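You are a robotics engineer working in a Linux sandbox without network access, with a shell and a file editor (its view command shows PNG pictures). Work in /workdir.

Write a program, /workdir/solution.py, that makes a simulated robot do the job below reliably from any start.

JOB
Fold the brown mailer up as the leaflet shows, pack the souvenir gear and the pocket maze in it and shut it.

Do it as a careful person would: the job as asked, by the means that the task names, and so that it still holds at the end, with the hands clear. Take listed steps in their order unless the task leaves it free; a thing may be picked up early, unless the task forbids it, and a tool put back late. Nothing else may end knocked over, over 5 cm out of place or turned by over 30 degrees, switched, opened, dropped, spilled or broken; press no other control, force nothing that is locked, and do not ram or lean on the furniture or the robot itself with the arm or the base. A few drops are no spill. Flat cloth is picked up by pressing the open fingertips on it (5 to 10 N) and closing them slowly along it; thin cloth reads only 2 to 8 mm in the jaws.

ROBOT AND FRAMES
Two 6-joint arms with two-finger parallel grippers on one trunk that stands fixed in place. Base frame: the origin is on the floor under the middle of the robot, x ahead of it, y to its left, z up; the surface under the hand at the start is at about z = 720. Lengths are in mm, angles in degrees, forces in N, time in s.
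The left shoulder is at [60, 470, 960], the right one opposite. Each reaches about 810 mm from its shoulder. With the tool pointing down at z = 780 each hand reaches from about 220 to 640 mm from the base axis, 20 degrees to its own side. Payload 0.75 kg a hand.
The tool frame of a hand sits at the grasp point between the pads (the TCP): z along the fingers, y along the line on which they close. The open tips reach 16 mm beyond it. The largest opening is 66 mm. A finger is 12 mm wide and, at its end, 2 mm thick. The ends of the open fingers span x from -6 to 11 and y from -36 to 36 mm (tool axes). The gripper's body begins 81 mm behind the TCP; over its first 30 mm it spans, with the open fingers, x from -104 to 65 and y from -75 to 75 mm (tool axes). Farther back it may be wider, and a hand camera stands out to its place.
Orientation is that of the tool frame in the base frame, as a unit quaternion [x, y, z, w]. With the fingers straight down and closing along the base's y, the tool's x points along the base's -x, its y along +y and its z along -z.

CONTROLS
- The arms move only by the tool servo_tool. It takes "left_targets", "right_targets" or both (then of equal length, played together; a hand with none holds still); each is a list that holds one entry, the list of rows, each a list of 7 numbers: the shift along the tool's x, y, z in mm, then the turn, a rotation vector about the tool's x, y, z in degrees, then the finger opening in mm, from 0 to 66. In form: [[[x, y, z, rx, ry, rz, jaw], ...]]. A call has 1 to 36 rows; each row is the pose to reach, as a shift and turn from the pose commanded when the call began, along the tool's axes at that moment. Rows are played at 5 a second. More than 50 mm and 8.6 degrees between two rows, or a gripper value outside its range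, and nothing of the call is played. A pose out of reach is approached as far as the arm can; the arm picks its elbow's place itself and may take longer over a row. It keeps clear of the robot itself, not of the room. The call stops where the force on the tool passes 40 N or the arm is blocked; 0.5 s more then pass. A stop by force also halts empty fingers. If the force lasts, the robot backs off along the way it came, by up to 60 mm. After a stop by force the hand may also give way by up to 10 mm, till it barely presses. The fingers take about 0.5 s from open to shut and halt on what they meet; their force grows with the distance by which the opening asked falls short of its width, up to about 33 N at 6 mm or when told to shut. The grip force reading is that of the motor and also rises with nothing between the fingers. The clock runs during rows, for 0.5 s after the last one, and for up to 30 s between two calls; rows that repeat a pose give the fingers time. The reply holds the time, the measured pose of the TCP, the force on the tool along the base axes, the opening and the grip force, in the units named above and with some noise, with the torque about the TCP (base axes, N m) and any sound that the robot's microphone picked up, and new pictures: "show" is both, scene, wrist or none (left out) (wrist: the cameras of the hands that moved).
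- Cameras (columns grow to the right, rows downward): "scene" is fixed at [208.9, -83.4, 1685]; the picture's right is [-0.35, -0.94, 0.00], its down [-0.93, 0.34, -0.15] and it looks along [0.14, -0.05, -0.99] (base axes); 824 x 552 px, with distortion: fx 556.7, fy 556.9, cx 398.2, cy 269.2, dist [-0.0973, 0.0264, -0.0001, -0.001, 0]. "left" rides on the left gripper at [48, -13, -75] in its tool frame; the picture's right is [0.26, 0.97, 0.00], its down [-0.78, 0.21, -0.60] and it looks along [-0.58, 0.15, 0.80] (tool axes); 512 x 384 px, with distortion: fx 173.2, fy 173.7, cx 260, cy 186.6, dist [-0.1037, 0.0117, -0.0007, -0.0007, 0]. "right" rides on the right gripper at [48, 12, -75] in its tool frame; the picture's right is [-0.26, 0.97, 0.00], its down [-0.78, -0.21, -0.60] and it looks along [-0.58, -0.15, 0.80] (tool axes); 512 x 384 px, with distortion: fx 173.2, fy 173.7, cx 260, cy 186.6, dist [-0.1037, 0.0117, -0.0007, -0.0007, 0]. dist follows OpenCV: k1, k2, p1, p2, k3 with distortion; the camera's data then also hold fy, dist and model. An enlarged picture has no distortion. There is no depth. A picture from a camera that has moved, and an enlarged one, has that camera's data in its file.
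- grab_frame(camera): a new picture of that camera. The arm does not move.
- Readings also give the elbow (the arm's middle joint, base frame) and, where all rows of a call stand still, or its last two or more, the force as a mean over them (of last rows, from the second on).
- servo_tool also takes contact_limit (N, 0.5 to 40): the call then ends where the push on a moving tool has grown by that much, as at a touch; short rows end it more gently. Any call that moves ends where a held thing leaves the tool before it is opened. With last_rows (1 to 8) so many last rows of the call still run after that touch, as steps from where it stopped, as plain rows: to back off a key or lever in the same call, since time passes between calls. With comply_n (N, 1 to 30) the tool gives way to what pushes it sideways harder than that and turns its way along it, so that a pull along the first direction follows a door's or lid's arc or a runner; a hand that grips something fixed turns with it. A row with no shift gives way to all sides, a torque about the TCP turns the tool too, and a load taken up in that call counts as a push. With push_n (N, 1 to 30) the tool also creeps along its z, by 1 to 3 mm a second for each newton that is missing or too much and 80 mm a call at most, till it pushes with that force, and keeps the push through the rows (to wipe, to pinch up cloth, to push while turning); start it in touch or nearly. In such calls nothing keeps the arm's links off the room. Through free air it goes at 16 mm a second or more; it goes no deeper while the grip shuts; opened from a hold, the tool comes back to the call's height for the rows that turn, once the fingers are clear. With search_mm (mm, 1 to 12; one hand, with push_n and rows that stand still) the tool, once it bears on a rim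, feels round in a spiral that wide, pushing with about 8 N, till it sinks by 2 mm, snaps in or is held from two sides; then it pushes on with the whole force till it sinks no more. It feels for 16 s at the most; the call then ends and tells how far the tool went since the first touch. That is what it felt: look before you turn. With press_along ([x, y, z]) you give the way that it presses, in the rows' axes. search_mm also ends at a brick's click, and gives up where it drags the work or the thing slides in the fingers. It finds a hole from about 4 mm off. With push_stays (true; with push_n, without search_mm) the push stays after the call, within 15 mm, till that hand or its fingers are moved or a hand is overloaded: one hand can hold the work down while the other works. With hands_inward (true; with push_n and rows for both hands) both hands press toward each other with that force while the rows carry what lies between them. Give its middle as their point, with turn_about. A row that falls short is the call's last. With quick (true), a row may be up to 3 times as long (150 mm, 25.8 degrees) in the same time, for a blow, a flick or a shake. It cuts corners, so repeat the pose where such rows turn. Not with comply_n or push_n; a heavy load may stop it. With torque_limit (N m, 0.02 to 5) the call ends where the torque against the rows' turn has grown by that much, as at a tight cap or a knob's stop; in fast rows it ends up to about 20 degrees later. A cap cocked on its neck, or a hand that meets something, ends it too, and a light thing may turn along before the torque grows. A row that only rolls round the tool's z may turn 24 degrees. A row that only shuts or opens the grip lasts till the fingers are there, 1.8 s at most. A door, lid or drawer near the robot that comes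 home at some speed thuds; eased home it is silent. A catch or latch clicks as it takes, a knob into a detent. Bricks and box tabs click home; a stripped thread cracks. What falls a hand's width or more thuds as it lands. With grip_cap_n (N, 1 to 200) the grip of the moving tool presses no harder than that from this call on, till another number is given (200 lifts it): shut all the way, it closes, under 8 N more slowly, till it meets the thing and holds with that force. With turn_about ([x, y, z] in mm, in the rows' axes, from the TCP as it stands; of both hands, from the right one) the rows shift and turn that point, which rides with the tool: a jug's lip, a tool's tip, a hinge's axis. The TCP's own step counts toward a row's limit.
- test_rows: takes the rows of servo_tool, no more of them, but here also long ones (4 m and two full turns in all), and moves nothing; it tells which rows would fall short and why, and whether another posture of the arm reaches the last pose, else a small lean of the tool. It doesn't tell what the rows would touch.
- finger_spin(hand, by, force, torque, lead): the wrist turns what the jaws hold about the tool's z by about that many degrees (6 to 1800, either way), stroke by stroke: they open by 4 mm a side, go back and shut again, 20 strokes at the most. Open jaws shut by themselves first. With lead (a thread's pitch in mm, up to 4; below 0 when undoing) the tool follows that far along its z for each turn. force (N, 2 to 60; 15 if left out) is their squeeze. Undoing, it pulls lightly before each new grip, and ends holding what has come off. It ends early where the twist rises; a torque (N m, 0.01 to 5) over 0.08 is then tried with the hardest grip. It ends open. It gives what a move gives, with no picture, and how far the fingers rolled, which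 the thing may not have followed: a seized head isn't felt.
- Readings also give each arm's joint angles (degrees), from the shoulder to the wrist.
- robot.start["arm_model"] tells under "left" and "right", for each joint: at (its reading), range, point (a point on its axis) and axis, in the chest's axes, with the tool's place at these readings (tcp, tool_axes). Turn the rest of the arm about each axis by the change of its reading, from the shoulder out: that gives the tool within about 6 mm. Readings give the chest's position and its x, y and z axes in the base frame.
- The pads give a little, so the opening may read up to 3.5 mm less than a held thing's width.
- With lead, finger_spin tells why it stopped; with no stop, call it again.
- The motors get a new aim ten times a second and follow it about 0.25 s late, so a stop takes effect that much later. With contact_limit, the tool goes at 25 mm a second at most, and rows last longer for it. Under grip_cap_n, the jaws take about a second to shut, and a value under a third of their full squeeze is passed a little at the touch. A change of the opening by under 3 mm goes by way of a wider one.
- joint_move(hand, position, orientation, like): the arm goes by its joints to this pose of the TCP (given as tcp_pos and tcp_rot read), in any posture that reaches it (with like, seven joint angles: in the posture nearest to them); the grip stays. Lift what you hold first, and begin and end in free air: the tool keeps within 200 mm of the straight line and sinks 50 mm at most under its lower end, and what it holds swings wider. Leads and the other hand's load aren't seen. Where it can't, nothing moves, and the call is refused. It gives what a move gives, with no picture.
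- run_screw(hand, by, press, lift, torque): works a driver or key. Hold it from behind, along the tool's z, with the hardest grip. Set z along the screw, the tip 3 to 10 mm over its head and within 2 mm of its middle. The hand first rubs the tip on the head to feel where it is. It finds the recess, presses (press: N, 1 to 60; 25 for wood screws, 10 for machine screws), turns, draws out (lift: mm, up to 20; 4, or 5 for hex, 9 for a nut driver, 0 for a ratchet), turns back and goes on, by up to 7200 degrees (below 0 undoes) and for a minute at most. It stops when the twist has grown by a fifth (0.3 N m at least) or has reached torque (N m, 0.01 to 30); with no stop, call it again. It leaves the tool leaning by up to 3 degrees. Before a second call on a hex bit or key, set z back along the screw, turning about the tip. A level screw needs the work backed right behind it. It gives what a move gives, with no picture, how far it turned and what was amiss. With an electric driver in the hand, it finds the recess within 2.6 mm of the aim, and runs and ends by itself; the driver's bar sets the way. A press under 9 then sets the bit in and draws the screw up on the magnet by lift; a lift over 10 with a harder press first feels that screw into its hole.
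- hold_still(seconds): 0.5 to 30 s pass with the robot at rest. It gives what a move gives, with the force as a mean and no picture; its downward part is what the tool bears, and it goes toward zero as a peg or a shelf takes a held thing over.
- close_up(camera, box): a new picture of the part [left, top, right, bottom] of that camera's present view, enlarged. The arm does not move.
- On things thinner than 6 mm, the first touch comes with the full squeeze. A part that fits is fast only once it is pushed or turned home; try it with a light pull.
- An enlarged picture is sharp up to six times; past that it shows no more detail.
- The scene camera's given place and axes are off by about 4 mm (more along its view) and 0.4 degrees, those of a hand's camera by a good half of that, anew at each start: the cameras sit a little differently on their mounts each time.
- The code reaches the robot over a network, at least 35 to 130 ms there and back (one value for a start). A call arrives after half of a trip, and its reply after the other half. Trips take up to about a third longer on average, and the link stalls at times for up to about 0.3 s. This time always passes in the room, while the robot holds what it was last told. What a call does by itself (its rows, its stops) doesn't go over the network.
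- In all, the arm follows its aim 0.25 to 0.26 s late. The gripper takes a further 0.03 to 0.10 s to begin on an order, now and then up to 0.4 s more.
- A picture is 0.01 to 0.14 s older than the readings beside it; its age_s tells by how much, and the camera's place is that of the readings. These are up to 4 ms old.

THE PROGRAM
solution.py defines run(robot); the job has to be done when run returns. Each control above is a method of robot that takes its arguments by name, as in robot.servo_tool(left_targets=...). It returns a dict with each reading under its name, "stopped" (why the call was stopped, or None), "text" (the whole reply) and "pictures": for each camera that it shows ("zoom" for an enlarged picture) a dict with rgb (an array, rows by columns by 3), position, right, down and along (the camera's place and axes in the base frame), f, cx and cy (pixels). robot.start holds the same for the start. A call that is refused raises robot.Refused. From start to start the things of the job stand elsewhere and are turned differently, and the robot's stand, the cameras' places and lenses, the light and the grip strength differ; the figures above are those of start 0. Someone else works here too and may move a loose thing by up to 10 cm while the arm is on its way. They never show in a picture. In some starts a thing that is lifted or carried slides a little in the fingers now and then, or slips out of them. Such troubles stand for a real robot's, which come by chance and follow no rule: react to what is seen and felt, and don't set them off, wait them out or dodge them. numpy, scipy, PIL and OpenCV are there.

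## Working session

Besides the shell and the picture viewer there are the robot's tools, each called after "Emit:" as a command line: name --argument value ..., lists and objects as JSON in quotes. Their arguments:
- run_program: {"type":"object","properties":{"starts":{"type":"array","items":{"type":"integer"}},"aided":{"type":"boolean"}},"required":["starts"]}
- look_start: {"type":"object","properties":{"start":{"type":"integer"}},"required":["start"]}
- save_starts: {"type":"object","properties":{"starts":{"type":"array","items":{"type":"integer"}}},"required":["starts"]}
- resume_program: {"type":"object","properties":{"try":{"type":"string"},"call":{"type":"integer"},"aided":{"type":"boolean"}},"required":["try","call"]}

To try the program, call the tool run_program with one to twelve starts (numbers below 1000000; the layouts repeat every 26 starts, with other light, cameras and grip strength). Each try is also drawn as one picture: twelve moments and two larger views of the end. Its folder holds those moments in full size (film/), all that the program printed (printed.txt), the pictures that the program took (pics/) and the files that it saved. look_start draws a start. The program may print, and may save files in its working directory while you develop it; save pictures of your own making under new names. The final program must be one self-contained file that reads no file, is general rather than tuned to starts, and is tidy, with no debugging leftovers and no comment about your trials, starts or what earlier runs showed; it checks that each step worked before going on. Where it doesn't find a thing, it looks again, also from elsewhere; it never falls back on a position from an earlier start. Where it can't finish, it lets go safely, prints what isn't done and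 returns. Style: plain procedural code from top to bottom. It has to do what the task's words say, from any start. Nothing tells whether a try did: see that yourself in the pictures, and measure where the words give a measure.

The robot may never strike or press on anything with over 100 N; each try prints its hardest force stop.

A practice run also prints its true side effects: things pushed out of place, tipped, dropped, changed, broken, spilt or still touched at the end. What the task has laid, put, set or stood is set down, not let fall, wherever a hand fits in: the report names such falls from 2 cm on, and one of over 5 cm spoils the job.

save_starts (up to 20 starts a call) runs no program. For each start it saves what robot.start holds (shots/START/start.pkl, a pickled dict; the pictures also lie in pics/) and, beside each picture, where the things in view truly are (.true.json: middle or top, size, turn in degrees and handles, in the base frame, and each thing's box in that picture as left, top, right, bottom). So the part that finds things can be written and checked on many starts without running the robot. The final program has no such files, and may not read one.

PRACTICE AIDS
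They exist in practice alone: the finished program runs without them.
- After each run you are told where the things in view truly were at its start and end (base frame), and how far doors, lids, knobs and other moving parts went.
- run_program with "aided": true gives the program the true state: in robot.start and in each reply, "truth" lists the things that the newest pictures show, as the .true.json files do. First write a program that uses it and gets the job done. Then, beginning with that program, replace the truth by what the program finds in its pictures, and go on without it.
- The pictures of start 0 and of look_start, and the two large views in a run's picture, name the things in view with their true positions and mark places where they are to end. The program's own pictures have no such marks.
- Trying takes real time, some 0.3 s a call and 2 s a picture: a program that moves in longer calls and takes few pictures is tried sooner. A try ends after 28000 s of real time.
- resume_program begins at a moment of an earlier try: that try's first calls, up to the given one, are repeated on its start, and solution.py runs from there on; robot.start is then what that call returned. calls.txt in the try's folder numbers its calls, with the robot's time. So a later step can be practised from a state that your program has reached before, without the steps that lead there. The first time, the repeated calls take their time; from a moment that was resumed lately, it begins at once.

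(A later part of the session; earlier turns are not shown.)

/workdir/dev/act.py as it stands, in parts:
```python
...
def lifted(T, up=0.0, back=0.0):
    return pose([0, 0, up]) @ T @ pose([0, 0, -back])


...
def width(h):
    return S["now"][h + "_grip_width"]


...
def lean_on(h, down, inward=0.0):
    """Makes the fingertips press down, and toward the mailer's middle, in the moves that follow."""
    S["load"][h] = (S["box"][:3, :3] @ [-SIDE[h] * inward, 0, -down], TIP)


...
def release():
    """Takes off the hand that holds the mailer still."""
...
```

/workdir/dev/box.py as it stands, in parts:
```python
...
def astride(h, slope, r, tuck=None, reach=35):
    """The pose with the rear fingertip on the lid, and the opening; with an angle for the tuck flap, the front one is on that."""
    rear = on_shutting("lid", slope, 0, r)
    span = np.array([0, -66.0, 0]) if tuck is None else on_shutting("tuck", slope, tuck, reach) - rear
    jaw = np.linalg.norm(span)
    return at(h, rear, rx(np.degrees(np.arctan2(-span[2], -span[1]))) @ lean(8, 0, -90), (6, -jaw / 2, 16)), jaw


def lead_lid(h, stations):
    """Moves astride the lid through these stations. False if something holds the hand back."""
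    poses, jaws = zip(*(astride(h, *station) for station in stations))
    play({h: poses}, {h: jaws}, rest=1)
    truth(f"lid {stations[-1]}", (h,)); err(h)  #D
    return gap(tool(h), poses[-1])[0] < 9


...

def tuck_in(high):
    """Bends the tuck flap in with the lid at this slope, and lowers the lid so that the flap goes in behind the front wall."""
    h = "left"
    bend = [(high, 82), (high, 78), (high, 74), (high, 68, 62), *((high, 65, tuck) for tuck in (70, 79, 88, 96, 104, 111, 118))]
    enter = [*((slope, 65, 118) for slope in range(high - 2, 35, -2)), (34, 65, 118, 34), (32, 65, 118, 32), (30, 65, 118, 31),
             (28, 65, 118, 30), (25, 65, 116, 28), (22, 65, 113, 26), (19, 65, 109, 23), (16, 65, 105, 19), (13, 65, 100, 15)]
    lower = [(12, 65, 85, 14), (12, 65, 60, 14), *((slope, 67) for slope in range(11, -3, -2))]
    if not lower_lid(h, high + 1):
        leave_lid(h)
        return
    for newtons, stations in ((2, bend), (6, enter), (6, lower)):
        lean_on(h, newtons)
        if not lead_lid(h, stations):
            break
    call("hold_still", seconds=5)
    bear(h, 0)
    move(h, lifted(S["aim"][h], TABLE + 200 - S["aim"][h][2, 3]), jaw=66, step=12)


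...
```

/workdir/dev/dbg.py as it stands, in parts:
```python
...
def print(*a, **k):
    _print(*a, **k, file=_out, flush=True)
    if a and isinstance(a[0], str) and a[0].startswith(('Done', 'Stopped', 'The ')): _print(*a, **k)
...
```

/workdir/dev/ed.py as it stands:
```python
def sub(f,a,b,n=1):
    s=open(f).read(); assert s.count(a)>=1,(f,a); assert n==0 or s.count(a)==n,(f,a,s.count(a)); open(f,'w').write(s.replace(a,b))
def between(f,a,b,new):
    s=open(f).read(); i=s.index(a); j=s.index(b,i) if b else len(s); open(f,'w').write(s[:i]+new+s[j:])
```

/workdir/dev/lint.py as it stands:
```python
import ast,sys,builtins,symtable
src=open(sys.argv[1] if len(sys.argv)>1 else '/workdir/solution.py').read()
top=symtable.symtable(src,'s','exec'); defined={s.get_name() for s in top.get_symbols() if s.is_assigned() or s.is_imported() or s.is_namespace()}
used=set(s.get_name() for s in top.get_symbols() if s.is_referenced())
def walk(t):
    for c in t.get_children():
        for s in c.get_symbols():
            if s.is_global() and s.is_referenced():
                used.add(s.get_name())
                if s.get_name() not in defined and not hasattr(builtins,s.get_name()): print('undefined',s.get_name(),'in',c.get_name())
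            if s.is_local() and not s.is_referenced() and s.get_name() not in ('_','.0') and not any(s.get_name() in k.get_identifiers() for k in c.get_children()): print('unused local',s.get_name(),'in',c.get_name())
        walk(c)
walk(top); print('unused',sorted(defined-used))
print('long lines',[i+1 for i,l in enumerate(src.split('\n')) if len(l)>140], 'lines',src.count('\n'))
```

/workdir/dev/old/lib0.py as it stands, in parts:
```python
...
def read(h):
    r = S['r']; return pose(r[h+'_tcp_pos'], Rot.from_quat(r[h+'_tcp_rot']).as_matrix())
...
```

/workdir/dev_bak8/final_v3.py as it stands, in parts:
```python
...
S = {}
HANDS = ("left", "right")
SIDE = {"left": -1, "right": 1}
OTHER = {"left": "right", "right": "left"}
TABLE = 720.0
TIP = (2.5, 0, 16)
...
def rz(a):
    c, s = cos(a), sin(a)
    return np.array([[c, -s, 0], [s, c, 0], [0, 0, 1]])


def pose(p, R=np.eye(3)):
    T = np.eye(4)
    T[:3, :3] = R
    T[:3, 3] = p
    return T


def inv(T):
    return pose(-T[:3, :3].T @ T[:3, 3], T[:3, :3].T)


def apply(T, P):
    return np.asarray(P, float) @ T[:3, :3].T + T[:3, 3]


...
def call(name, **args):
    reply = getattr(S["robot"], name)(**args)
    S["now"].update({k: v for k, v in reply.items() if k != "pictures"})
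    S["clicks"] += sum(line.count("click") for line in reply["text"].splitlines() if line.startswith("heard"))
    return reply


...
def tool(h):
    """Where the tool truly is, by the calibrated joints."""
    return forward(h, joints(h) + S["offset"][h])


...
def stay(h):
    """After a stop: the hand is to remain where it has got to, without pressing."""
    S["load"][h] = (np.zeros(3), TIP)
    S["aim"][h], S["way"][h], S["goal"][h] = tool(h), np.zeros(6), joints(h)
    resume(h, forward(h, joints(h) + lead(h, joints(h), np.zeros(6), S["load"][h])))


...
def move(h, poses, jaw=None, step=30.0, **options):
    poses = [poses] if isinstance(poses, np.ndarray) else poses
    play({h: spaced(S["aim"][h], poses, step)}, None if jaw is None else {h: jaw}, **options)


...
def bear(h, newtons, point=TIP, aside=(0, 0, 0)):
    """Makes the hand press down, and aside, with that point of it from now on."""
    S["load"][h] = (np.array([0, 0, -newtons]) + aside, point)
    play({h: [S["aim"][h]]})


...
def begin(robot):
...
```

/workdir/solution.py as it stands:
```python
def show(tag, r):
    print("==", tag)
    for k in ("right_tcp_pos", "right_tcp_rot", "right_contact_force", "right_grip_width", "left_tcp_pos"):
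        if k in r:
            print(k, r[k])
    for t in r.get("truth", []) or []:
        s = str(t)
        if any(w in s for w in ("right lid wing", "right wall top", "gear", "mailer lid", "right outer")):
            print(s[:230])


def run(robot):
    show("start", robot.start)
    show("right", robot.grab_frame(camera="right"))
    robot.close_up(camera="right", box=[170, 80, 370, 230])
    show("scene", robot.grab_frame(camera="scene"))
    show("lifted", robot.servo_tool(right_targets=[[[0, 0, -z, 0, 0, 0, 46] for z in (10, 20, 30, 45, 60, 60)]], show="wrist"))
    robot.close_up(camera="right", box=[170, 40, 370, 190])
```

```bash
cd /workdir && head -7 runs/087_start161/printed.txt | cut -c1-150; grep -n "^TIP" solution.py; mkdir -p dev_bak9 && cp dev/*.py dev_bak9/ && cd dev && python - <<'E'
from ed import *
import glob
f=[x for x in ('box.py','fold.py','main.py','act.py') if 'def tuck_in' in open(x).read()][0]
s=open(f).read()
a='''def tuck_in(high):
'''
b='''def free_wing(h):
    """Takes the hand off its side wall if the fingertips have slid inward, where they push the wing over the things in the box."""
    if abs(apply(inv(S["box"]) @ tool(h), TIP)[0]) < 83:
        S["aim"][h] = pose(12 * SIDE[h] * S["box"][:3, 0]) @ S["aim"][h]
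        release()


def tuck_in(high):
'''
assert s.count(a)==1; s=s.replace(a,b)
a='''(6, lower)):
'''
b='''(6, lower)):
        if stations is lower:
            free_wing(OTHER[h])
'''
assert s.count(a)==1; s=s.replace(a,b)
open(f,'w').write(s)
E
cd .. && sh dev/fin.sh && python dev/lint.py | grep -v "unused local"; cp solution.py dev_bak8/final_v4.py; diff dev_bak8/final_v3.py solution.py; cat >> solution.py <<'E'


def run(robot):
    begin(robot)
    true = pose([343, 35, TABLE], rz(-86))
    S["box"] = true
    S["folds"] = {"front": 89, "back": 91, "lid": 77, "tuck": 99}
    for h in HANDS:
        S["folds"].update({f"{h} {p}": 90 for p in ("front ear", "back ear", "wing", "outer", "top", "inner")})
        S["jaw"][h] = width(h)
    print("right tip, uncalibrated", apply(inv(true) @ tool("right"), TIP))
    S["holder"] = ("right", "side")
    u = apply(inv(true) @ tool("right"), TIP)[0]
    S["box"] = pose((u - 76) * true[:3, 0]) @ true
    stay("right")
    S["aim"]["right"] = pose(8 * true[:3, 0]) @ S["aim"]["right"]
    free_wing("right")
    print("holder", S["holder"])
    S["box"] = true
    S["box"] = pose(tool("left")[:3, 3] - astride("left", 12, 65, 100, 15)[0][:3, 3]) @ true
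    stay("left")
    lean_on("left", 6)
    print(lead_lid("left", [(12, 65, 85, 14), (12, 65, 60, 14), *((slope, 67) for slope in range(11, -3, -2))]))
    call("hold_still", seconds=5)
    bear("left", 0)
    move("left", lifted(S["aim"]["left"], 120), jaw=66, step=12)
    robot.grab_frame(camera="right")
E
```

```text
== start
right_tcp_pos [331.5, -58.8, 789.5]
right_tcp_rot [0.638, 0.694, 0.247, -0.225]
right_contact_force [0.3, -2.8, 26.6]
right_grip_width 45.6
left_tcp_pos [306.4, 47.0, 807.2]
{'name': 'souvenir gear', 'centre': [342.0, 7.0, 731.0], 'size': [55.0, 55.0, 17.0], 'yaw': 32.0, 'tilt': 0, 'foot_top_z': [723.0, 740.0]}
unused ['distance_map', 'edge_samples', 'run']
long lines [] lines 1851
1749a1750,1756
> def free_wing(h):
>     """Takes the hand off its side wall if the fingertips have slid inward, where they push the wing over the things in the box."""
>     if abs(apply(inv(S["box"]) @ tool(h), TIP)[0]) < 83:
>         S["aim"][h] = pose(12 * SIDE[h] * S["box"][:3, 0]) @ S["aim"][h]
>         release()
> 
> 
1760a1768,1769
>         if stations is lower:
>             free_wing(OTHER[h])
```

Emit:
resume_program --try "086_start161" --call 571 --aided true

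```text
start 161: the program ran to its end; ended at 1171 s after 9 calls; force stops 0; side effects: none; picture: runs/088_start161/film.png
truly, at the start (base frame, mm): brown mailer middle [289.0, 23.0, 721.0], turned -113.0 degrees; souvenir gear middle [323.0, -282.0, 728.0], turned 63.0 degrees; brown mailer inside top [293.0, 21.0, 723.0], turned -113.0 degrees; pocket maze middle [437.0, -141.0, 731.0], turned 165.0 degrees; brown mailer back wall middle [365.0, -9.0, 721.0], turned to -0.0 degrees (shut 90.0, open 0.0); brown mailer left back ear middle [405.0, 91.0, 721.0], turned to 0.0 degrees (shut 90.0, open 0.0); brown mailer left outer wall middle [334.0, 132.0, 721.0], turned to -0.0 degrees (shut 90.0, open 0.0); brown mailer left wall top middle [347.0, 162.0, 721.0], turned to -0.0 degrees (shut 90.0, open 0.0); brown mailer lid middle [439.0, -40.0, 721.0], turned to -0.0 degrees (shut 90.0, open 0.0); brown mailer left lid wing middle [477.0, 51.0, 721.0], turned to 0.0 degrees (shut 90.0, open 0.0); brown mailer front wall middle [214.0, 54.0, 721.0], turned to -0.0 degrees (shut 90.0, open 0.0); brown mailer left front ear middle [256.0, 153.0, 721.0], turned to -0.0 degrees (shut 90.0, open 0.0); brown mailer left inner wall middle [359.0, 192.0, 721.0], turned to -0.0 degrees (shut 90.0, open 0.0); brown mailer right back ear middle [322.0, -108.0, 721.0], turned to 0.0 degrees (shut 90.0, open 0.0); brown mailer right outer wall middle [244.0, -86.0, 721.0], turned to 0.0 degrees (shut 90.0, open 0.0); brown mailer right lid wing middle [402.0, -131.0, 721.0], turned to -0.0 degrees (shut 90.0, open 0.0)
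truly, at the end (base frame, mm): brown mailer middle [332.0, 34.0, 721.0], turned -85.0 degrees; brown mailer right wall top middle [339.0, -51.0, 781.0], turned to 89.2 degrees (shut 90.0, open 0.0); brown mailer right outer wall middle [339.0, -54.0, 751.0], turned to 89.5 degrees (shut 90.0, open 0.0); brown mailer right lid wing middle [339.0, -42.0, 757.0], turned to 92.8 degrees (shut 90.0, open 0.0); brown mailer right inner wall middle [338.0, -47.0, 752.0], turned to 90.1 degrees (shut 90.0, open 0.0); brown mailer lid middle [332.0, 34.0, 778.0], turned to 91.3 degrees (shut 90.0, open 0.0); brown mailer left wall top middle [325.0, 119.0, 781.0], turned to 83.1 degrees (shut 90.0, open 0.0); brown mailer front wall middle [279.0, 29.0, 751.0], turned to 89.1 degrees (shut 90.0, open 0.0); brown mailer tuck flap middle [282.0, 30.0, 750.0], turned to 88.3 degrees (shut 90.0, open 0.0); brown mailer left lid wing middle [326.0, 110.0, 757.0], turned to 91.3 degrees (shut 90.0, open 0.0); brown mailer left front ear middle [295.0, 116.0, 750.0], turned to 89.5 degrees (shut 90.0, open 0.0); brown mailer left inner wall middle [325.0, 115.0, 752.0], turned to 96.2 degrees (shut 90.0, open 0.0); brown mailer left outer wall middle [324.0, 122.0, 751.0], turned to 89.6 degrees (shut 90.0, open 0.0); brown mailer back wall middle [383.0, 38.0, 751.0], turned to 91.3 degrees (shut 90.0, open 0.0); mailer leaflet middle [768.0, 28.0, 853.0], turned -90.0 degrees
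truly, parts that move: brown mailer back wall turns from 90 (shut) to 0 (open) degrees: -0 at the start, -0 to 91.3 on the way, 91.3 at the end; brown mailer left back ear turns from 90 (shut) to 0 (open) degrees: 0 at the start, 0 to 0 on the way, 0 at the end; brown mailer left outer wall turns from 90 (shut) to 0 (open) degrees: -0 at the start, -0 to 89.6 on the way, 89.6 at the end; brown mailer left wall top turns from 90 (shut) to 0 (open) degrees: -0 at the start, -0 to 83.1 on the way, 83.1 at the end; brown mailer lid turns from 90 (shut) to 0 (open) degrees: -0 at the start, -0 to 91.3 on the way, 91.3 at the end; brown mailer left lid wing turns from 90 (shut) to 0 (open) degrees: 0 at the start, 0 to 91.3 on the way, 91.3 at the end; brown mailer front wall turns from 90 (shut) to 0 (open) degrees: -0 at the start, -0 to 89.7 on the way, 89.1 at the end; brown mailer left front ear turns from 90 (shut) to 0 (open) degrees: -0 at the start, -0 to 89.5 on the way, 89.5 at the end
right tip, uncalibrated [ 80.74039022 -17.34115781  58.60652871]
holder None
True
```

```bash
cd /workdir && cp dev_bak8/final_v4.py solution.py && grep -c "^def run" solution.py && tail -14 solution.py
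```

```text
1
def run(robot):
    begin(robot)
    steps = [("fold the mailer", fold_walls), ("pack the gear and the maze", pack_things), ("shut the mailer", shut)]
    try:
        get_bearings()
        for name in ITEMS:
            find_item(name)
        while steps:
            steps[0][1]()
            steps.pop(0)
        print("Done.")
    except (Failed, robot.Refused) as failure:
        print(f"Stopped: {failure}. Not done:", "; ".join(what for what, _ in steps))
    clear_hands()
```

Emit:
run_program --starts '[161,162,163,164,165,166,167,168,169,170,171,172]'

```text
start 161: the program ran to its end; ended at 1202 s after 593 calls; force stops 0; side effects: none; picture: runs/089_start161/film.png
truly, at the start (base frame, mm): brown mailer middle [289.0, 23.0, 721.0], turned -113.0 degrees; souvenir gear middle [323.0, -282.0, 728.0], turned 63.0 degrees; brown mailer inside top [293.0, 21.0, 723.0], turned -113.0 degrees; pocket maze middle [437.0, -141.0, 731.0], turned 165.0 degrees; brown mailer back wall middle [365.0, -9.0, 721.0], turned to -0.0 degrees (shut 90.0, open 0.0); brown mailer left back ear middle [405.0, 91.0, 721.0], turned to 0.0 degrees (shut 90.0, open 0.0); brown mailer left outer wall middle [334.0, 132.0, 721.0], turned to -0.0 degrees (shut 90.0, open 0.0); brown mailer left wall top middle [347.0, 162.0, 721.0], turned to -0.0 degrees (shut 90.0, open 0.0); brown mailer lid middle [439.0, -40.0, 721.0], turned to -0.0 degrees (shut 90.0, open 0.0); brown mailer left lid wing middle [477.0, 51.0, 721.0], turned to 0.0 degrees (shut 90.0, open 0.0); brown mailer front wall middle [214.0, 54.0, 721.0], turned to -0.0 degrees (shut 90.0, open 0.0); brown mailer left front ear middle [256.0, 153.0, 721.0], turned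 to -0.0 degrees (shut 90.0, open 0.0); brown mailer left inner wall middle [359.0, 192.0, 721.0], turned to -0.0 degrees (shut 90.0, open 0.0); brown mailer right back ear middle [322.0, -108.0, 721.0], turned to 0.0 degrees (shut 90.0, open 0.0); brown mailer right outer wall middle [244.0, -86.0, 721.0], turned to 0.0 degrees (shut 90.0, open 0.0); brown mailer right lid wing middle [402.0, -131.0, 721.0], turned to -0.0 degrees (shut 90.0, open 0.0)
truly, at the end (base frame, mm): brown mailer left wall top middle [338.0, 123.0, 781.0], turned to 83.0 degrees (shut 90.0, open 0.0); brown mailer left outer wall middle [338.0, 126.0, 751.0], turned to 89.6 degrees (shut 90.0, open 0.0); brown mailer left inner wall middle [339.0, 119.0, 752.0], turned to 96.3 degrees (shut 90.0, open 0.0); brown mailer left lid wing middle [340.0, 114.0, 757.0], turned to 91.7 degrees (shut 90.0, open 0.0); purple plug middle [400.0, 468.0, 728.0], turned -90.0 degrees; purple lead middle [293.0, 505.0, 723.0]; brown mailer right wall top middle [351.0, -47.0, 781.0], turned to 83.7 degrees (shut 90.0, open 0.0); brown mailer lid middle [345.0, 38.0, 778.0], turned to 91.3 degrees (shut 90.0, open 0.0); brown mailer right outer wall middle [352.0, -50.0, 751.0], turned to 89.6 degrees (shut 90.0, open 0.0); brown mailer right inner wall middle [351.0, -43.0, 752.0], turned to 95.6 degrees (shut 90.0, open 0.0); brown mailer tuck flap middle [295.0, 34.0, 750.0], turned to 88.3 degrees (shut 90.0, open 0.0); brown mailer front wall middle [292.0, 34.0, 751.0], turned to 89.0 degrees (shut 90.0, open 0.0); brown mailer right lid wing middle [352.0, -38.0, 757.0], turned to 92.7 degrees (shut 90.0, open 0.0); brown mailer back wall middle [397.0, 42.0, 751.0], turned to 91.3 degrees (shut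 90.0, open 0.0); purple plug middle [400.0, 542.0, 728.0], turned -90.0 degrees; blue plug middle [400.0, 603.0, 728.0], turned -90.0 degrees
truly, parts that move: brown mailer back wall turns from 90 (shut) to 0 (open) degrees: -0 at the start, -0.1 to 143.4 on the way, 91.3 at the end; brown mailer left back ear turns from 90 (shut) to 0 (open) degrees: 0 at the start, -17.4 to 137.2 on the way, 89.5 at the end; brown mailer left outer wall turns from 90 (shut) to 0 (open) degrees: -0 at the start, -0.2 to 90.5 on the way, 89.6 at the end; brown mailer left wall top turns from 90 (shut) to 0 (open) degrees: -0 at the start, -0.7 to 93.8 on the way, 83 at the end; brown mailer lid turns from 90 (shut) to 0 (open) degrees: -0 at the start, -3.3 to 91.3 on the way, 91.3 at the end; brown mailer left lid wing turns from 90 (shut) to 0 (open) degrees: 0 at the start, 0 to 156.8 on the way, 91.7 at the end; brown mailer front wall turns from 90 (shut) to 0 (open) degrees: -0 at the start, -0 to 142.2 on the way, 89 at the end; brown mailer left front ear turns from 90 (shut) to 0 (open) degrees: -0 at the start, -15.7 to 142.8 on the way, 89.5 at the end
Done.

start 162: the program ran to its end; ended at 1248 s after 585 calls; force stops 0; side effects: none; picture: runs/089_start162/film.png
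truly, at the start (base frame, mm): brown mailer middle [307.0, -39.0, 721.0], turned -83.0 degrees; souvenir gear middle [231.0, -217.0, 728.0], turned 16.0 degrees; brown mailer inside top [311.0, -39.0, 723.0], turned -83.0 degrees; brown mailer right inner wall middle [330.0, -221.0, 721.0], turned to 0.0 degrees (shut 90.0, open 0.0); brown mailer right wall top middle [326.0, -189.0, 721.0], turned to 0.0 degrees (shut 90.0, open 0.0); brown mailer back wall middle [388.0, -29.0, 721.0], turned to -0.0 degrees (shut 90.0, open 0.0); brown mailer left back ear middle [373.0, 78.0, 721.0], turned to 0.0 degrees (shut 90.0, open 0.0); brown mailer left outer wall middle [292.0, 78.0, 721.0], turned to -0.0 degrees (shut 90.0, open 0.0); brown mailer right outer wall middle [322.0, -156.0, 721.0], turned to -0.0 degrees (shut 90.0, open 0.0); brown mailer lid middle [468.0, -18.0, 721.0], turned to -0.0 degrees (shut 90.0, open 0.0); brown mailer left wall top middle [287.0, 110.0, 721.0], turned to 0.0 degrees (shut 90.0, open 0.0); brown mailer left lid wing middle [456.0, 80.0, 721.0], turned to 0.0 degrees (shut 90.0, open 0.0); brown mailer right front ear middle [241.0, -157.0, 721.0], turned to -0.0 degrees (shut 90.0, open 0.0); brown mailer front wall middle [226.0, -50.0, 721.0], turned to 0.0 degrees (shut 90.0, open 0.0); brown mailer right back ear middle [401.0, -136.0, 721.0], turned to 0.0 degrees (shut 90.0, open 0.0); brown mailer left front ear middle [213.0, 57.0, 721.0], turned to -0.0 degrees (shut 90.0, open 0.0)
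truly, at the end (base frame, mm): brown mailer left wall top middle [342.0, 127.0, 781.0], turned to 83.1 degrees (shut 90.0, open 0.0); brown mailer left outer wall middle [342.0, 130.0, 751.0], turned to 89.6 degrees (shut 90.0, open 0.0); brown mailer left inner wall middle [342.0, 123.0, 752.0], turned to 96.1 degrees (shut 90.0, open 0.0); brown mailer left lid wing middle [343.0, 117.0, 757.0], turned to 93.0 degrees (shut 90.0, open 0.0); purple plug middle [350.0, 468.0, 728.0], turned -90.0 degrees; purple lead middle [243.0, 505.0, 723.0]; brown mailer right wall top middle [342.0, -44.0, 781.0], turned to 82.6 degrees (shut 90.0, open 0.0); brown mailer lid middle [342.0, 41.0, 778.0], turned to 91.3 degrees (shut 90.0, open 0.0); brown mailer right outer wall middle [342.0, -47.0, 751.0], turned to 89.6 degrees (shut 90.0, open 0.0); purple plug middle [350.0, 542.0, 728.0], turned -90.0 degrees; brown mailer right inner wall middle [342.0, -40.0, 752.0], turned to 96.6 degrees (shut 90.0, open 0.0); brown mailer front wall middle [289.0, 41.0, 751.0], turned to 89.0 degrees (shut 90.0, open 0.0); brown mailer tuck flap middle [292.0, 41.0, 750.0], turned to 88.3 degrees (shut 90.0, open 0.0); brown mailer back wall middle [394.0, 42.0, 751.0], turned to 91.3 degrees (shut 90.0, open 0.0); blue plug middle [350.0, 603.0, 728.0], turned -90.0 degrees
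truly, parts that move: brown mailer right inner wall turns from 90 (shut) to 0 (open) degrees: 0 at the start, -0.1 to 109.4 on the way, 96.6 at the end; brown mailer right wall top turns from 90 (shut) to 0 (open) degrees: 0 at the start, 0 to 92.1 on the way, 82.6 at the end; brown mailer back wall turns from 90 (shut) to 0 (open) degrees: -0 at the start, -0 to 143.2 on the way, 91.3 at the end; brown mailer left back ear turns from 90 (shut) to 0 (open) degrees: 0 at the start, -16.4 to 138 on the way, 89.5 at the end; brown mailer left outer wall turns from 90 (shut) to 0 (open) degrees: -0 at the start, -0.2 to 90.5 on the way, 89.6 at the end; brown mailer right outer wall turns from 90 (shut) to 0 (open) degrees: -0 at the start, -0.2 to 90.5 on the way, 89.6 at the end; brown mailer lid turns from 90 (shut) to 0 (open) degrees: -0 at the start, -2.6 to 91.3 on the way, 91.3 at the end; brown mailer left wall top turns from 90 (shut) to 0 (open) degrees: 0 at the start, 0 to 96.6 on the way, 83.1 at the end
Done.

start 163: the program ran to its end; ended at 1174 s after 577 calls; force stops 0; side effects: none; picture: runs/089_start163/film.png
truly, at the start (base frame, mm): brown mailer middle [388.0, 144.0, 721.0], turned -90.0 degrees; souvenir gear middle [359.0, -144.0, 728.0], turned -164.0 degrees; brown mailer inside top [392.0, 144.0, 723.0], turned -90.0 degrees; pocket maze middle [507.0, -49.0, 728.0], turned 144.0 degrees; brown mailer right inner wall middle [387.0, -39.0, 721.0], turned to 0.0 degrees (shut 90.0, open 0.0); brown mailer right wall top middle [387.0, -7.0, 721.0], turned to 0.0 degrees (shut 90.0, open 0.0); brown mailer right outer wall middle [387.0, 26.0, 721.0], turned to -0.0 degrees (shut 90.0, open 0.0); brown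 mailer left outer wall middle [389.0, 262.0, 721.0], turned to -0.0 degrees (shut 90.0, open 0.0); brown mailer front wall middle [306.0, 145.0, 721.0], turned to 0.0 degrees (shut 90.0, open 0.0); brown mailer left front ear middle [308.0, 253.0, 721.0], turned to -0.0 degrees (shut 90.0, open 0.0); brown mailer back wall middle [470.0, 144.0, 721.0], turned to -0.0 degrees (shut 90.0, open 0.0); brown mailer right back ear middle [468.0, 36.0, 721.0], turned to 0.0 degrees (shut 90.0, open 0.0); brown mailer left wall top middle [389.0, 295.0, 721.0], turned to 0.0 degrees (shut 90.0, open 0.0); brown mailer left back ear middle [469.0, 252.0, 721.0], turned to 0.0 degrees (shut 90.0, open 0.0); brown mailer right front ear middle [307.0, 37.0, 721.0], turned to -0.0 degrees (shut 90.0, open 0.0); brown mailer left inner wall middle [389.0, 327.0, 721.0], turned to 0.0 degrees (shut 90.0, open 0.0)
truly, at the end (base frame, mm): brown mailer left wall top middle [338.0, 128.0, 781.0], turned to 83.1 degrees (shut 90.0, open 0.0); brown mailer left outer wall middle [337.0, 132.0, 751.0], turned to 89.6 degrees (shut 90.0, open 0.0); brown mailer left inner wall middle [338.0, 125.0, 752.0], turned to 96.2 degrees (shut 90.0, open 0.0); brown mailer left lid wing middle [339.0, 118.0, 757.0], turned to 95.6 degrees (shut 90.0, open 0.0); brown mailer lid middle [344.0, 44.0, 778.0], turned to 91.3 degrees (shut 90.0, open 0.0); brown mailer right wall top middle [350.0, -41.0, 781.0], turned to 84.3 degrees (shut 90.0, open 0.0); brown mailer right outer wall middle [351.0, -45.0, 751.0], turned to 89.6 degrees (shut 90.0, open 0.0); brown mailer tuck flap middle [294.0, 40.0, 750.0], turned to 88.3 degrees (shut 90.0, open 0.0); brown mailer front wall middle [291.0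, 39.0, 751.0], turned to 89.0 degrees (shut 90.0, open 0.0); brown mailer back wall middle [396.0, 47.0, 751.0], turned to 91.3 degrees (shut 90.0, open 0.0); brown mailer right inner wall middle [350.0, -38.0, 752.0], turned to 95.0 degrees (shut 90.0, open 0.0)
truly, parts that move: brown mailer right inner wall turns from 90 (shut) to 0 (open) degrees: 0 at the start, 0 to 108.7 on the way, 95 at the end; brown mailer right wall top turns from 90 (shut) to 0 (open) degrees: 0 at the start, 0 to 84.3 on the way, 84.3 at the end; brown mailer right outer wall turns from 90 (shut) to 0 (open) degrees: -0 at the start, -0.2 to 90.5 on the way, 89.6 at the end; brown mailer left outer wall turns from 90 (shut) to 0 (open) degrees: -0 at the start, -0.2 to 90.5 on the way, 89.6 at the end; brown mailer front wall turns from 90 (shut) to 0 (open) degrees: 0 at the start, 0 to 142.3 on the way, 89 at the end; brown mailer left front ear turns from 90 (shut) to 0 (open) degrees: -0 at the start, -16.5 to 140.6 on the way, 89.5 at the end; brown mailer back wall turns from 90 (shut) to 0 (open) degrees: -0 at the start, -0.1 to 143.4 on the way, 91.3 at the end; brown mailer right back ear turns from 90 (shut) to 0 (open) degrees: 0 at the start, -20 to 136.3 on the way, 90 at the end
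Done.

start 164: the program ran to its end; ended at 195 s after 111 calls; force stops 0; side effects: none; picture: runs/089_start164/film.png
truly, at the start (base frame, mm): brown mailer middle [320.0, 51.0, 721.0], turned -80.0 degrees; souvenir gear middle [447.0, -124.0, 728.0], turned 79.0 degrees; brown mailer inside top [324.0, 51.0, 723.0], turned -80.0 degrees; pocket maze middle [601.0, -73.0, 728.0], turned 18.0 degrees; brown mailer right inner wall middle [351.0, -130.0, 721.0], turned to 0.0 degrees (shut 90.0, open 0.0); brown mailer right wall top middle [345.0, -98.0, 721.0], turned to 0.0 degrees (shut 90.0, open 0.0); brown mailer left back ear middle [382.0, 171.0, 721.0], turned to 0.0 degrees (shut 90.0, open 0.0); brown mailer right outer wall middle [340.0, -66.0, 721.0], turned to -0.0 degrees (shut 90.0, open 0.0); brown mailer right back ear middle [418.0, -42.0, 721.0], turned to 0.0 degrees (shut 90.0, open 0.0); brown mailer left outer wall middle [301.0, 167.0, 721.0], turned to -0.0 degrees (shut 90.0, open 0.0); brown mailer left wall top middle [295.0, 200.0, 721.0], turned to 0.0 degrees (shut 90.0, open 0.0); brown mailer left lid wing middle [464.0, 175.0, 721.0], turned to 0.0 degrees (shut 90.0, open 0.0); brown mailer left inner wall middle [290.0, 231.0, 721.0], turned to 0.0 degrees (shut 90.0, open 0.0); brown mailer back wall middle [401.0, 64.0, 721.0], turned to -0.0 degrees (shut 90.0, open 0.0); brown mailer right front ear middle [259.0, -69.0, 721.0], turned to -0.0 degrees (shut 90.0, open 0.0); brown mailer right lid wing middle [497.0, -19.0, 721.0], turned to 0.0 degrees (shut 90.0, open 0.0)
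truly, at the end (base frame, mm): brown mailer middle [300.0, 104.0, 722.0], turned -88.0 degrees; souvenir gear middle [487.0, -127.0, 728.0], turned 77.0 degrees; brown mailer inside top [304.0, 105.0, 723.0], turned -88.0 degrees; pocket maze middle [621.0, 23.0, 728.0], turned 18.0 degrees; brown mailer left inner wall middle [292.0, 287.0, 722.0], turned to -0.0 degrees (shut 90.0, open 0.0); brown mailer left wall top middle [293.0, 255.0, 722.0], turned to 0.8 degrees (shut 90.0, open 0.0); brown mailer left outer wall middle [295.0, 222.0, 722.0], turned to -0.0 degrees (shut 90.0, open 0.0); brown mailer left back ear middle [376.0, 216.0, 722.0], turned to 0.0 degrees (shut 90.0, open 0.0); brown mailer left front ear middle [215.0, 209.0, 722.0], turned to 0.0 degrees (shut 90.0, open 0.0); brown mailer left lid wing middle [458.0, 210.0, 722.0], turned to 0.1 degrees (shut 90.0, open 0.0); brown mailer back wall middle [382.0, 108.0, 722.0], turned to 0.0 degrees (shut 90.0, open 0.0); brown mailer right inner wall middle [307.0, -78.0, 722.0], turned to -0.0 degrees (shut 90.0, open 0.0); brown mailer front wall middle [218.0, 101.0, 722.0], turned to 0.0 degrees (shut 90.0, open 0.0); brown mailer lid middle [462.0, 111.0, 722.0], turned to -0.0 degrees (shut 90.0, open 0.0); brown mailer right wall top middle [306.0, -46.0, 722.0], turned to 1.1 degrees (shut 90.0, open 0.0); brown mailer right outer wall middle [305.0, -13.0, 722.0], turned to 0.0 degrees (shut 90.0, open 0.0)
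truly, parts that move: brown mailer right inner wall turns from 90 (shut) to 0 (open) degrees: 0 at the start, 0 to 0 on the way, -0 at the end; brown mailer right wall top turns from 90 (shut) to 0 (open) degrees: 0 at the start, 0 to 1.1 on the way, 1.1 at the end; brown mailer left back ear turns from 90 (shut) to 0 (open) degrees: 0 at the start, 0 to 0 on the way, 0 at the end; brown mailer right outer wall turns from 90 (shut) to 0 (open) degrees: -0 at the start, -0.1 to -0 on the way, 0 at the end; brown mailer right back ear turns from 90 (shut) to 0 (open) degrees: 0 at the start, 0 to 0.1 on the way, 0.1 at the end; brown mailer left outer wall turns from 90 (shut) to 0 (open) degrees: -0 at the start, -0.1 to -0 on the way, -0 at the end; brown mailer left wall top turns from 90 (shut) to 0 (open) degrees: 0 at the start, 0 to 0.8 on the way, 0.8 at the end; brown mailer left lid wing turns from 90 (shut) to 0 (open) degrees: 0 at the start, 0 to 0.1 on the way, 0.1 at the end
The step broke off: a pose is out of the left hand's reach
The step broke off: a pose is out of the left hand's reach
The step broke off: a pose is out of the left hand's reach
The step broke off: a pose is out of the left hand's reach
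Stopped: the gear and the maze could not be set aside. Not done: fold the mailer; pack the gear and the maze; shut the mailer

start 165: the program ran to its end; ended at 1297 s after 617 calls; force stops 0; side effects: none; picture: runs/089_start165/film.png
truly, at the start (base frame, mm): brown mailer middle [362.0, 40.0, 721.0], turned -124.0 degrees; souvenir gear middle [364.0, -175.0, 728.0], turned -82.0 degrees; brown mailer inside top [365.0, 38.0, 723.0], turned -124.0 degrees; pocket maze middle [524.0, -168.0, 730.0], turned 47.0 degrees; brown mailer right lid wing middle [441.0, -133.0, 721.0], turned to 0.0 degrees (shut 90.0, open 0.0); brown mailer right back ear middle [368.0, -95.0, 721.0], turned to 0.0 degrees (shut 90.0, open 0.0); brown mailer front wall middle [295.0, 86.0, 721.0], turned to 0.0 degrees (shut 90.0, open 0.0); brown mailer right inner wall middle [259.0, -111.0, 722.0], turned to -0.0 degrees (shut 90.0, open 0.0); brown mailer left front ear middle [356.0, 174.0, 721.0], turned to -0.0 degrees (shut 90.0, open 0.0); brown mailer right wall top middle [277.0, -85.0, 722.0], turned to -0.0 degrees (shut 90.0, open 0.0); brown mailer left outer wall middle [429.0, 137.0, 722.0], turned to -0.0 degrees (shut 90.0, open 0.0); brown mailer back wall middle [430.0, -6.0, 722.0], turned to 0.0 degrees (shut 90.0, open 0.0); brown mailer right outer wall middle [296.0, -58.0, 722.0], turned to 0.0 degrees (shut 90.0, open 0.0); brown mailer right front ear middle [235.0, -4.0, 721.0], turned to 0.0 degrees (shut 90.0, open 0.0); brown mailer left wall top middle [447.0, 165.0, 722.0], turned to -0.0 degrees (shut 90.0, open 0.0); brown mailer left back ear middle [489.0, 84.0, 722.0], turned to -0.0 degrees (shut 90.0, open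 0.0)
truly, at the end (base frame, mm): brown mailer left wall top middle [338.0, 125.0, 781.0], turned to 83.0 degrees (shut 90.0, open 0.0); brown mailer left outer wall middle [338.0, 128.0, 751.0], turned to 89.6 degrees (shut 90.0, open 0.0); brown mailer left inner wall middle [338.0, 121.0, 752.0], turned to 96.2 degrees (shut 90.0, open 0.0); brown mailer left lid wing middle [339.0, 115.0, 757.0], turned to 94.3 degrees (shut 90.0, open 0.0); brown mailer right wall top middle [346.0, -45.0, 781.0], turned to 82.6 degrees (shut 90.0, open 0.0); brown mailer lid middle [342.0, 40.0, 778.0], turned to 91.3 degrees (shut 90.0, open 0.0); purple plug middle [400.0, 518.0, 728.0], turned -90.0 degrees; brown mailer right outer wall middle [346.0, -48.0, 751.0], turned to 89.6 degrees (shut 90.0, open 0.0); brown mailer right inner wall middle [345.0, -41.0, 752.0], turned to 96.6 degrees (shut 90.0, open 0.0); brown mailer front wall middle [289.0, 38.0, 751.0], turned to 89.0 degrees (shut 90.0, open 0.0); brown mailer tuck flap middle [292.0, 38.0, 750.0], turned to 88.3 degrees (shut 90.0, open 0.0); brown mailer back wall middle [394.0, 42.0, 751.0], turned to 91.3 degrees (shut 90.0, open 0.0); purple lead middle [293.0, 555.0, 723.0]; purple plug middle [400.0, 592.0, 728.0], turned -90.0 degrees
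truly, parts that move: brown mailer right lid wing turns from 90 (shut) to 0 (open) degrees: 0 at the start, -1.9 to 159.5 on the way, 93.8 at the end; brown mailer right back ear turns from 90 (shut) to 0 (open) degrees: 0 at the start, -18.9 to 137 on the way, 89.5 at the end; brown mailer front wall turns from 90 (shut) to 0 (open) degrees: 0 at the start, 0 to 141.8 on the way, 89 at the end; brown mailer right inner wall turns from 90 (shut) to 0 (open) degrees: -0 at the start, -0 to 109.2 on the way, 96.6 at the end; brown mailer left front ear turns from 90 (shut) to 0 (open) degrees: -0 at the start, -14.4 to 141.6 on the way, 89.5 at the end; brown mailer right wall top turns from 90 (shut) to 0 (open) degrees: -0 at the start, -0.8 to 89.6 on the way, 82.6 at the end; brown mailer left outer wall turns from 90 (shut) to 0 (open) degrees: -0 at the start, -0.2 to 90.5 on the way, 89.6 at the end; brown mailer back wall turns from 90 (shut) to 0 (open) degrees: 0 at the start, -0.1 to 142.9 on the way, 91.3 at the end
Done.

start 166: the program ran to its end; ended at 1232 s after 601 calls; force stops 0; side effects: none; picture: runs/089_start166/film.png
truly, at the start (base frame, mm): brown mailer middle [402.0, 178.0, 722.0], turned -55.0 degrees; souvenir gear middle [487.0, -99.0, 728.0], turned -43.0 degrees; brown mailer inside top [406.0, 181.0, 723.0], turned -55.0 degrees; pocket maze middle [591.0, -235.0, 728.0], turned 134.0 degrees; brown mailer front wall middle [336.0, 131.0, 722.0], turned to -0.0 degrees (shut 90.0, open 0.0); brown mailer left front ear middle [274.0, 219.0, 722.0], turned to -0.0 degrees (shut 90.0, open 0.0); brown mailer right front ear middle [399.0, 44.0, 722.0], turned to -0.0 degrees (shut 90.0, open 0.0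); brown mailer left outer wall middle [334.0, 274.0, 722.0], turned to -0.0 degrees (shut 90.0, open 0.0); brown mailer left wall top middle [315.0, 301.0, 722.0], turned to -0.0 degrees (shut 90.0, open 0.0); brown mailer right outer wall middle [471.0, 82.0, 722.0], turned to -0.0 degrees (shut 90.0, open 0.0); brown mailer back wall middle [469.0, 226.0, 722.0], turned to -0.0 degrees (shut 90.0, open 0.0); brown mailer left inner wall middle [296.0, 327.0, 722.0], turned to -0.0 degrees (shut 90.0, open 0.0); brown mailer right inner wall middle [509.0, 29.0, 722.0], turned to -0.0 degrees (shut 90.0, open 0.0); brown mailer right wall top middle [490.0, 55.0, 722.0], turned to -0.0 degrees (shut 90.0, open 0.0); brown mailer left back ear middle [405.0, 313.0, 722.0], turned to -0.0 degrees (shut 90.0, open 0.0); brown mailer right back ear middle [531.0, 137.0, 722.0], turned to -0.0 degrees (shut 90.0, open 0.0)
truly, at the end (base frame, mm): brown mailer left wall top middle [330.0, 122.0, 781.0], turned to 82.8 degrees (shut 90.0, open 0.0); brown mailer left outer wall middle [330.0, 125.0, 751.0], turned to 89.6 degrees (shut 90.0, open 0.0); brown mailer left inner wall middle [330.0, 118.0, 752.0], turned to 96.5 degrees (shut 90.0, open 0.0); brown mailer left lid wing middle [331.0, 113.0, 757.0], turned to 92.3 degrees (shut 90.0, open 0.0); purple lead middle [343.0, 505.0, 723.0]; purple plug middle [450.0, 468.0, 728.0], turned -90.0 degrees; brown mailer right wall top middle [335.0, -48.0, 781.0], turned to 82.5 degrees (shut 90.0, open 0.0); brown mailer lid middle [333.0, 37.0, 778.0], turned to 91.3 degrees (shut 90.0, open 0.0); brown mailer right outer wall middle [335.0, -52.0, 751.0], turned to 89.6 degrees (shut 90.0, open 0.0); brown mailer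 right inner wall middle [335.0, -45.0, 752.0], turned to 96.7 degrees (shut 90.0, open 0.0); brown mailer front wall middle [280.0, 35.0, 751.0], turned to 89.0 degrees (shut 90.0, open 0.0); brown mailer tuck flap middle [283.0, 35.0, 750.0], turned to 88.3 degrees (shut 90.0, open 0.0); brown mailer back wall middle [385.0, 38.0, 751.0], turned to 91.3 degrees (shut 90.0, open 0.0); purple plug middle [450.0, 542.0, 728.0], turned -90.0 degrees; blue plug middle [450.0, 603.0, 728.0], turned -90.0 degrees
truly, parts that move: brown mailer front wall turns from 90 (shut) to 0 (open) degrees: -0 at the start, -0 to 140.9 on the way, 89 at the end; brown mailer left front ear turns from 90 (shut) to 0 (open) degrees: -0 at the start, -12.7 to 139.5 on the way, 89.5 at the end; brown mailer right front ear turns from 90 (shut) to 0 (open) degrees: -0 at the start, -12.7 to 142.2 on the way, 89.5 at the end; brown mailer left outer wall turns from 90 (shut) to 0 (open) degrees: -0 at the start, -0.3 to 90.5 on the way, 89.6 at the end; brown mailer left wall top turns from 90 (shut) to 0 (open) degrees: -0 at the start, -2.5 to 92.7 on the way, 82.8 at the end; brown mailer right outer wall turns from 90 (shut) to 0 (open) degrees: -0 at the start, -0.2 to 90.5 on the way, 89.6 at the end; brown mailer back wall turns from 90 (shut) to 0 (open) degrees: -0 at the start, -0.2 to 143.4 on the way, 91.3 at the end; brown mailer left inner wall turns from 90 (shut) to 0 (open) degrees: -0 at the start, -0 to 108.5 on the way, 96.5 at the end
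Done.

start 167: the program ran to its end; ended at 1273 s after 604 calls; force stops 0; side effects: none; picture: runs/089_start167/film.png
truly, at the start (base frame, mm): brown mailer middle [365.0, 141.0, 721.0], turned -97.0 degrees; souvenir gear middle [373.0, -141.0, 728.0], turned 166.0 degrees; brown mailer inside top [369.0, 141.0, 723.0], turned -97.0 degrees; pocket maze middle [608.0, -125.0, 728.0], turned -67.0 degrees; brown mailer left back ear middle [458.0, 239.0, 721.0], turned to 0.0 degrees (shut 90.0, open 0.0); brown mailer left lid wing middle [538.0, 219.0, 721.0], turned to 0.0 degrees (shut 90.0, open 0.0); brown mailer left inner wall middle [387.0, 323.0, 721.0], turned to 0.0 degrees (shut 90.0, open 0.0); brown mailer left wall top middle [383.0, 291.0, 721.0], turned to 0.0 degrees (shut 90.0, open 0.0); brown mailer left outer wall middle [379.0, 258.0, 721.0], turned to -0.0 degrees (shut 90.0, open 0.0); brown mailer back wall middle [446.0, 131.0, 721.0], turned to -0.0 degrees (shut 90.0, open 0.0); brown mailer lid middle [526.0, 122.0, 721.0], turned to -0.0 degrees (shut 90.0, open 0.0); brown mailer left front ear middle [298.0, 258.0, 721.0], turned to -0.0 degrees (shut 90.0, open 0.0); brown mailer tuck flap middle [602.0, 112.0, 721.0], turned to -0.0 degrees (shut 90.0, open 0.0); brown mailer front wall middle [284.0, 151.0, 721.0], turned to 0.0 degrees (shut 90.0, open 0.0); mailer leaflet middle [792.0, 205.0, 853.0], turned -88.0 degrees; purple plug middle [450.0, 568.0, 728.0], turned -90.0 degrees
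truly, at the end (base frame, mm): brown mailer left wall top middle [343.0, 119.0, 781.0], turned to 84.4 degrees (shut 90.0, open 0.0); brown mailer left outer wall middle [343.0, 122.0, 751.0], turned to 89.5 degrees (shut 90.0, open 0.0); brown mailer left inner wall middle [344.0, 115.0, 752.0], turned to 94.9 degrees (shut 90.0, open 0.0); brown mailer left lid wing middle [345.0, 110.0, 757.0], turned to 93.2 degrees (shut 90.0, open 0.0); brown mailer right wall top middle [350.0, -51.0, 781.0], turned to 83.4 degrees (shut 90.0, open 0.0); brown mailer right outer wall middle [350.0, -55.0, 751.0], turned to 89.6 degrees (shut 90.0, open 0.0); brown mailer lid middle [347.0, 34.0, 778.0], turned to 91.3 degrees (shut 90.0, open 0.0); brown mailer right inner wall middle [350.0, -48.0, 752.0], turned to 95.9 degrees (shut 90.0, open 0.0); brown mailer front wall middle [294.0, 32.0, 751.0], turned to 89.0 degrees (shut 90.0, open 0.0); brown mailer tuck flap middle [297.0, 32.0, 750.0], turned to 88.3 degrees (shut 90.0, open 0.0); brown mailer back wall middle [399.0, 36.0, 751.0], turned to 91.3 degrees (shut 90.0, open 0.0); purple plug middle [450.0, 568.0, 728.0], turned -90.0 degrees; purple lead middle [343.0, 605.0, 723.0]; purple plug middle [450.0, 642.0, 728.0], turned -90.0 degrees
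truly, parts that move: brown mailer left back ear turns from 90 (shut) to 0 (open) degrees: 0 at the start, -16.4 to 138 on the way, 89.5 at the end; brown mailer left lid wing turns from 90 (shut) to 0 (open) degrees: 0 at the start, 0 to 158.5 on the way, 93.2 at the end; brown mailer left inner wall turns from 90 (shut) to 0 (open) degrees: 0 at the start, 0 to 106.5 on the way, 94.9 at the end; brown mailer left wall top turns from 90 (shut) to 0 (open) degrees: 0 at the start, -2.7 to 96 on the way, 84.4 at the end; brown mailer left outer wall turns from 90 (shut) to 0 (open) degrees: -0 at the start, -0.2 to 90.5 on the way, 89.5 at the end; brown mailer back wall turns from 90 (shut) to 0 (open) degrees: -0 at the start, -0.1 to 143.1 on the way, 91.3 at the end; brown mailer lid turns from 90 (shut) to 0 (open) degrees: -0 at the start, -3 to 91.3 on the way, 91.3 at the end; brown mailer left front ear turns from 90 (shut) to 0 (open) degrees: -0 at the start, -20.4 to 142.6 on the way, 89.4 at the end
Done.

start 168: the program ran to its end; ended at 1316 s after 655 calls; force stops 2, the hardest at 40 N; side effects: none; picture: runs/089_start168/film.png
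truly, at the start (base frame, mm): brown mailer middle [352.0, -6.0, 721.0], turned -56.0 degrees; souvenir gear middle [374.0, -241.0, 728.0], turned 115.0 degrees; brown mailer inside top [355.0, -3.0, 723.0], turned -56.0 degrees; pocket maze middle [529.0, -222.0, 728.0], turned -76.0 degrees; brown mailer back wall middle [420.0, 40.0, 721.0], turned to -0.0 degrees (shut 90.0, open 0.0); brown mailer left outer wall middle [286.0, 92.0, 721.0], turned to -0.0 degrees (shut 90.0, open 0.0); brown mailer left back ear middle [358.0, 129.0, 721.0], turned to 0.0 degrees (shut 90.0, open 0.0); brown mailer front wall middle [284.0, -51.0, 721.0], turned to 0.0 degrees (shut 90.0, open 0.0); brown mailer left wall top middle [267.0, 120.0, 721.0], turned to 0.0 degrees (shut 90.0, open 0.0); brown mailer left front ear middle [225.0, 39.0, 721.0], turned to -0.0 degrees (shut 90.0, open 0.0); brown mailer lid middle [486.0, 85.0, 721.0], turned to -0.0 degrees (shut 90.0, open 0.0); brown mailer left inner wall middle [249.0, 146.0, 721.0], turned to 0.0 degrees (shut 90.0, open 0.0); brown mailer left lid wing middle [432.0, 167.0, 721.0], turned to 0.0 degrees (shut 90.0, open 0.0); brown mailer right inner wall middle [454.0, -157.0, 721.0], turned to 0.0 degrees (shut 90.0, open 0.0); brown mailer right back ear middle [479.0, -50.0, 721.0], turned to 0.0 degrees (shut 90.0, open 0.0); brown mailer right outer wall middle [418.0, -103.0, 721.0], turned to -0.0 degrees (shut 90.0, open 0.0)
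truly, at the end (base frame, mm): brown mailer left wall top middle [339.0, 129.0, 781.0], turned to 82.7 degrees (shut 90.0, open 0.0); brown mailer left outer wall middle [339.0, 132.0, 751.0], turned to 89.6 degrees (shut 90.0, open 0.0); brown mailer left inner wall middle [339.0, 125.0, 752.0], turned to 96.5 degrees (shut 90.0, open 0.0); brown mailer left lid wing middle [340.0, 119.0, 757.0], turned to 93.5 degrees (shut 90.0, open 0.0); purple lead middle [343.0, 505.0, 723.0]; purple plug middle [450.0, 468.0, 728.0], turned -90.0 degrees; brown mailer right wall top middle [348.0, -41.0, 781.0], turned to 83.4 degrees (shut 90.0, open 0.0); brown mailer lid middle [344.0, 44.0, 778.0], turned to 91.3 degrees (shut 90.0, open 0.0); brown mailer right outer wall middle [348.0, -45.0, 751.0], turned to 89.6 degrees (shut 90.0, open 0.0); brown mailer right inner wall middle [348.0, -38.0, 752.0], turned to 95.8 degrees (shut 90.0, open 0.0); brown mailer right lid wing middle [348.0, -32.0, 757.0], turned to 92.2 degrees (shut 90.0, open 0.0); brown mailer front wall middle [290.0, 41.0, 751.0], turned to 89.0 degrees (shut 90.0, open 0.0); brown mailer tuck flap middle [293.0, 41.0, 750.0], turned to 88.3 degrees (shut 90.0, open 0.0); brown mailer back wall middle [395.0, 46.0, 751.0], turned to 91.3 degrees (shut 90.0, open 0.0); purple plug middle [450.0, 542.0, 728.0], turned -90.0 degrees; blue plug middle [450.0, 603.0, 728.0], turned -90.0 degrees
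truly, parts that move: brown mailer back wall turns from 90 (shut) to 0 (open) degrees: -0 at the start, -0 to 143.2 on the way, 91.3 at the end; brown mailer left outer wall turns from 90 (shut) to 0 (open) degrees: -0 at the start, -0.2 to 90.5 on the way, 89.6 at the end; brown mailer left back ear turns from 90 (shut) to 0 (open) degrees: 0 at the start, -16.6 to 135.5 on the way, 89.5 at the end; brown mailer front wall turns from 90 (shut) to 0 (open) degrees: 0 at the start, 0 to 141.2 on the way, 89 at the end; brown mailer left wall top turns from 90 (shut) to 0 (open) degrees: 0 at the start, 0 to 92.8 on the way, 82.7 at the end; brown mailer left front ear turns from 90 (shut) to 0 (open) degrees: -0 at the start, -13.2 to 141.6 on the way, 89.5 at the end; brown mailer lid turns from 90 (shut) to 0 (open) degrees: -0 at the start, -2.7 to 91.3 on the way, 91.3 at the end; brown mailer left inner wall turns from 90 (shut) to 0 (open) degrees: 0 at the start, -0.1 to 108.7 on the way, 96.5 at the end
The step broke off: stopped in row 10 (left hand): the force on the tool passed its limit at 40 N (the readings are from after the stop); the commanded pose is now the measured one
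The step broke off: stopped in row 7 (left hand): the force on the tool passed its limit at 40 N (the readings are from after the stop); the commanded pose is now the measured one
Done.

start 169: the program ran to its end; ended at 1207 s after 596 calls; force stops 0; side effects: none; picture: runs/089_start169/film.png
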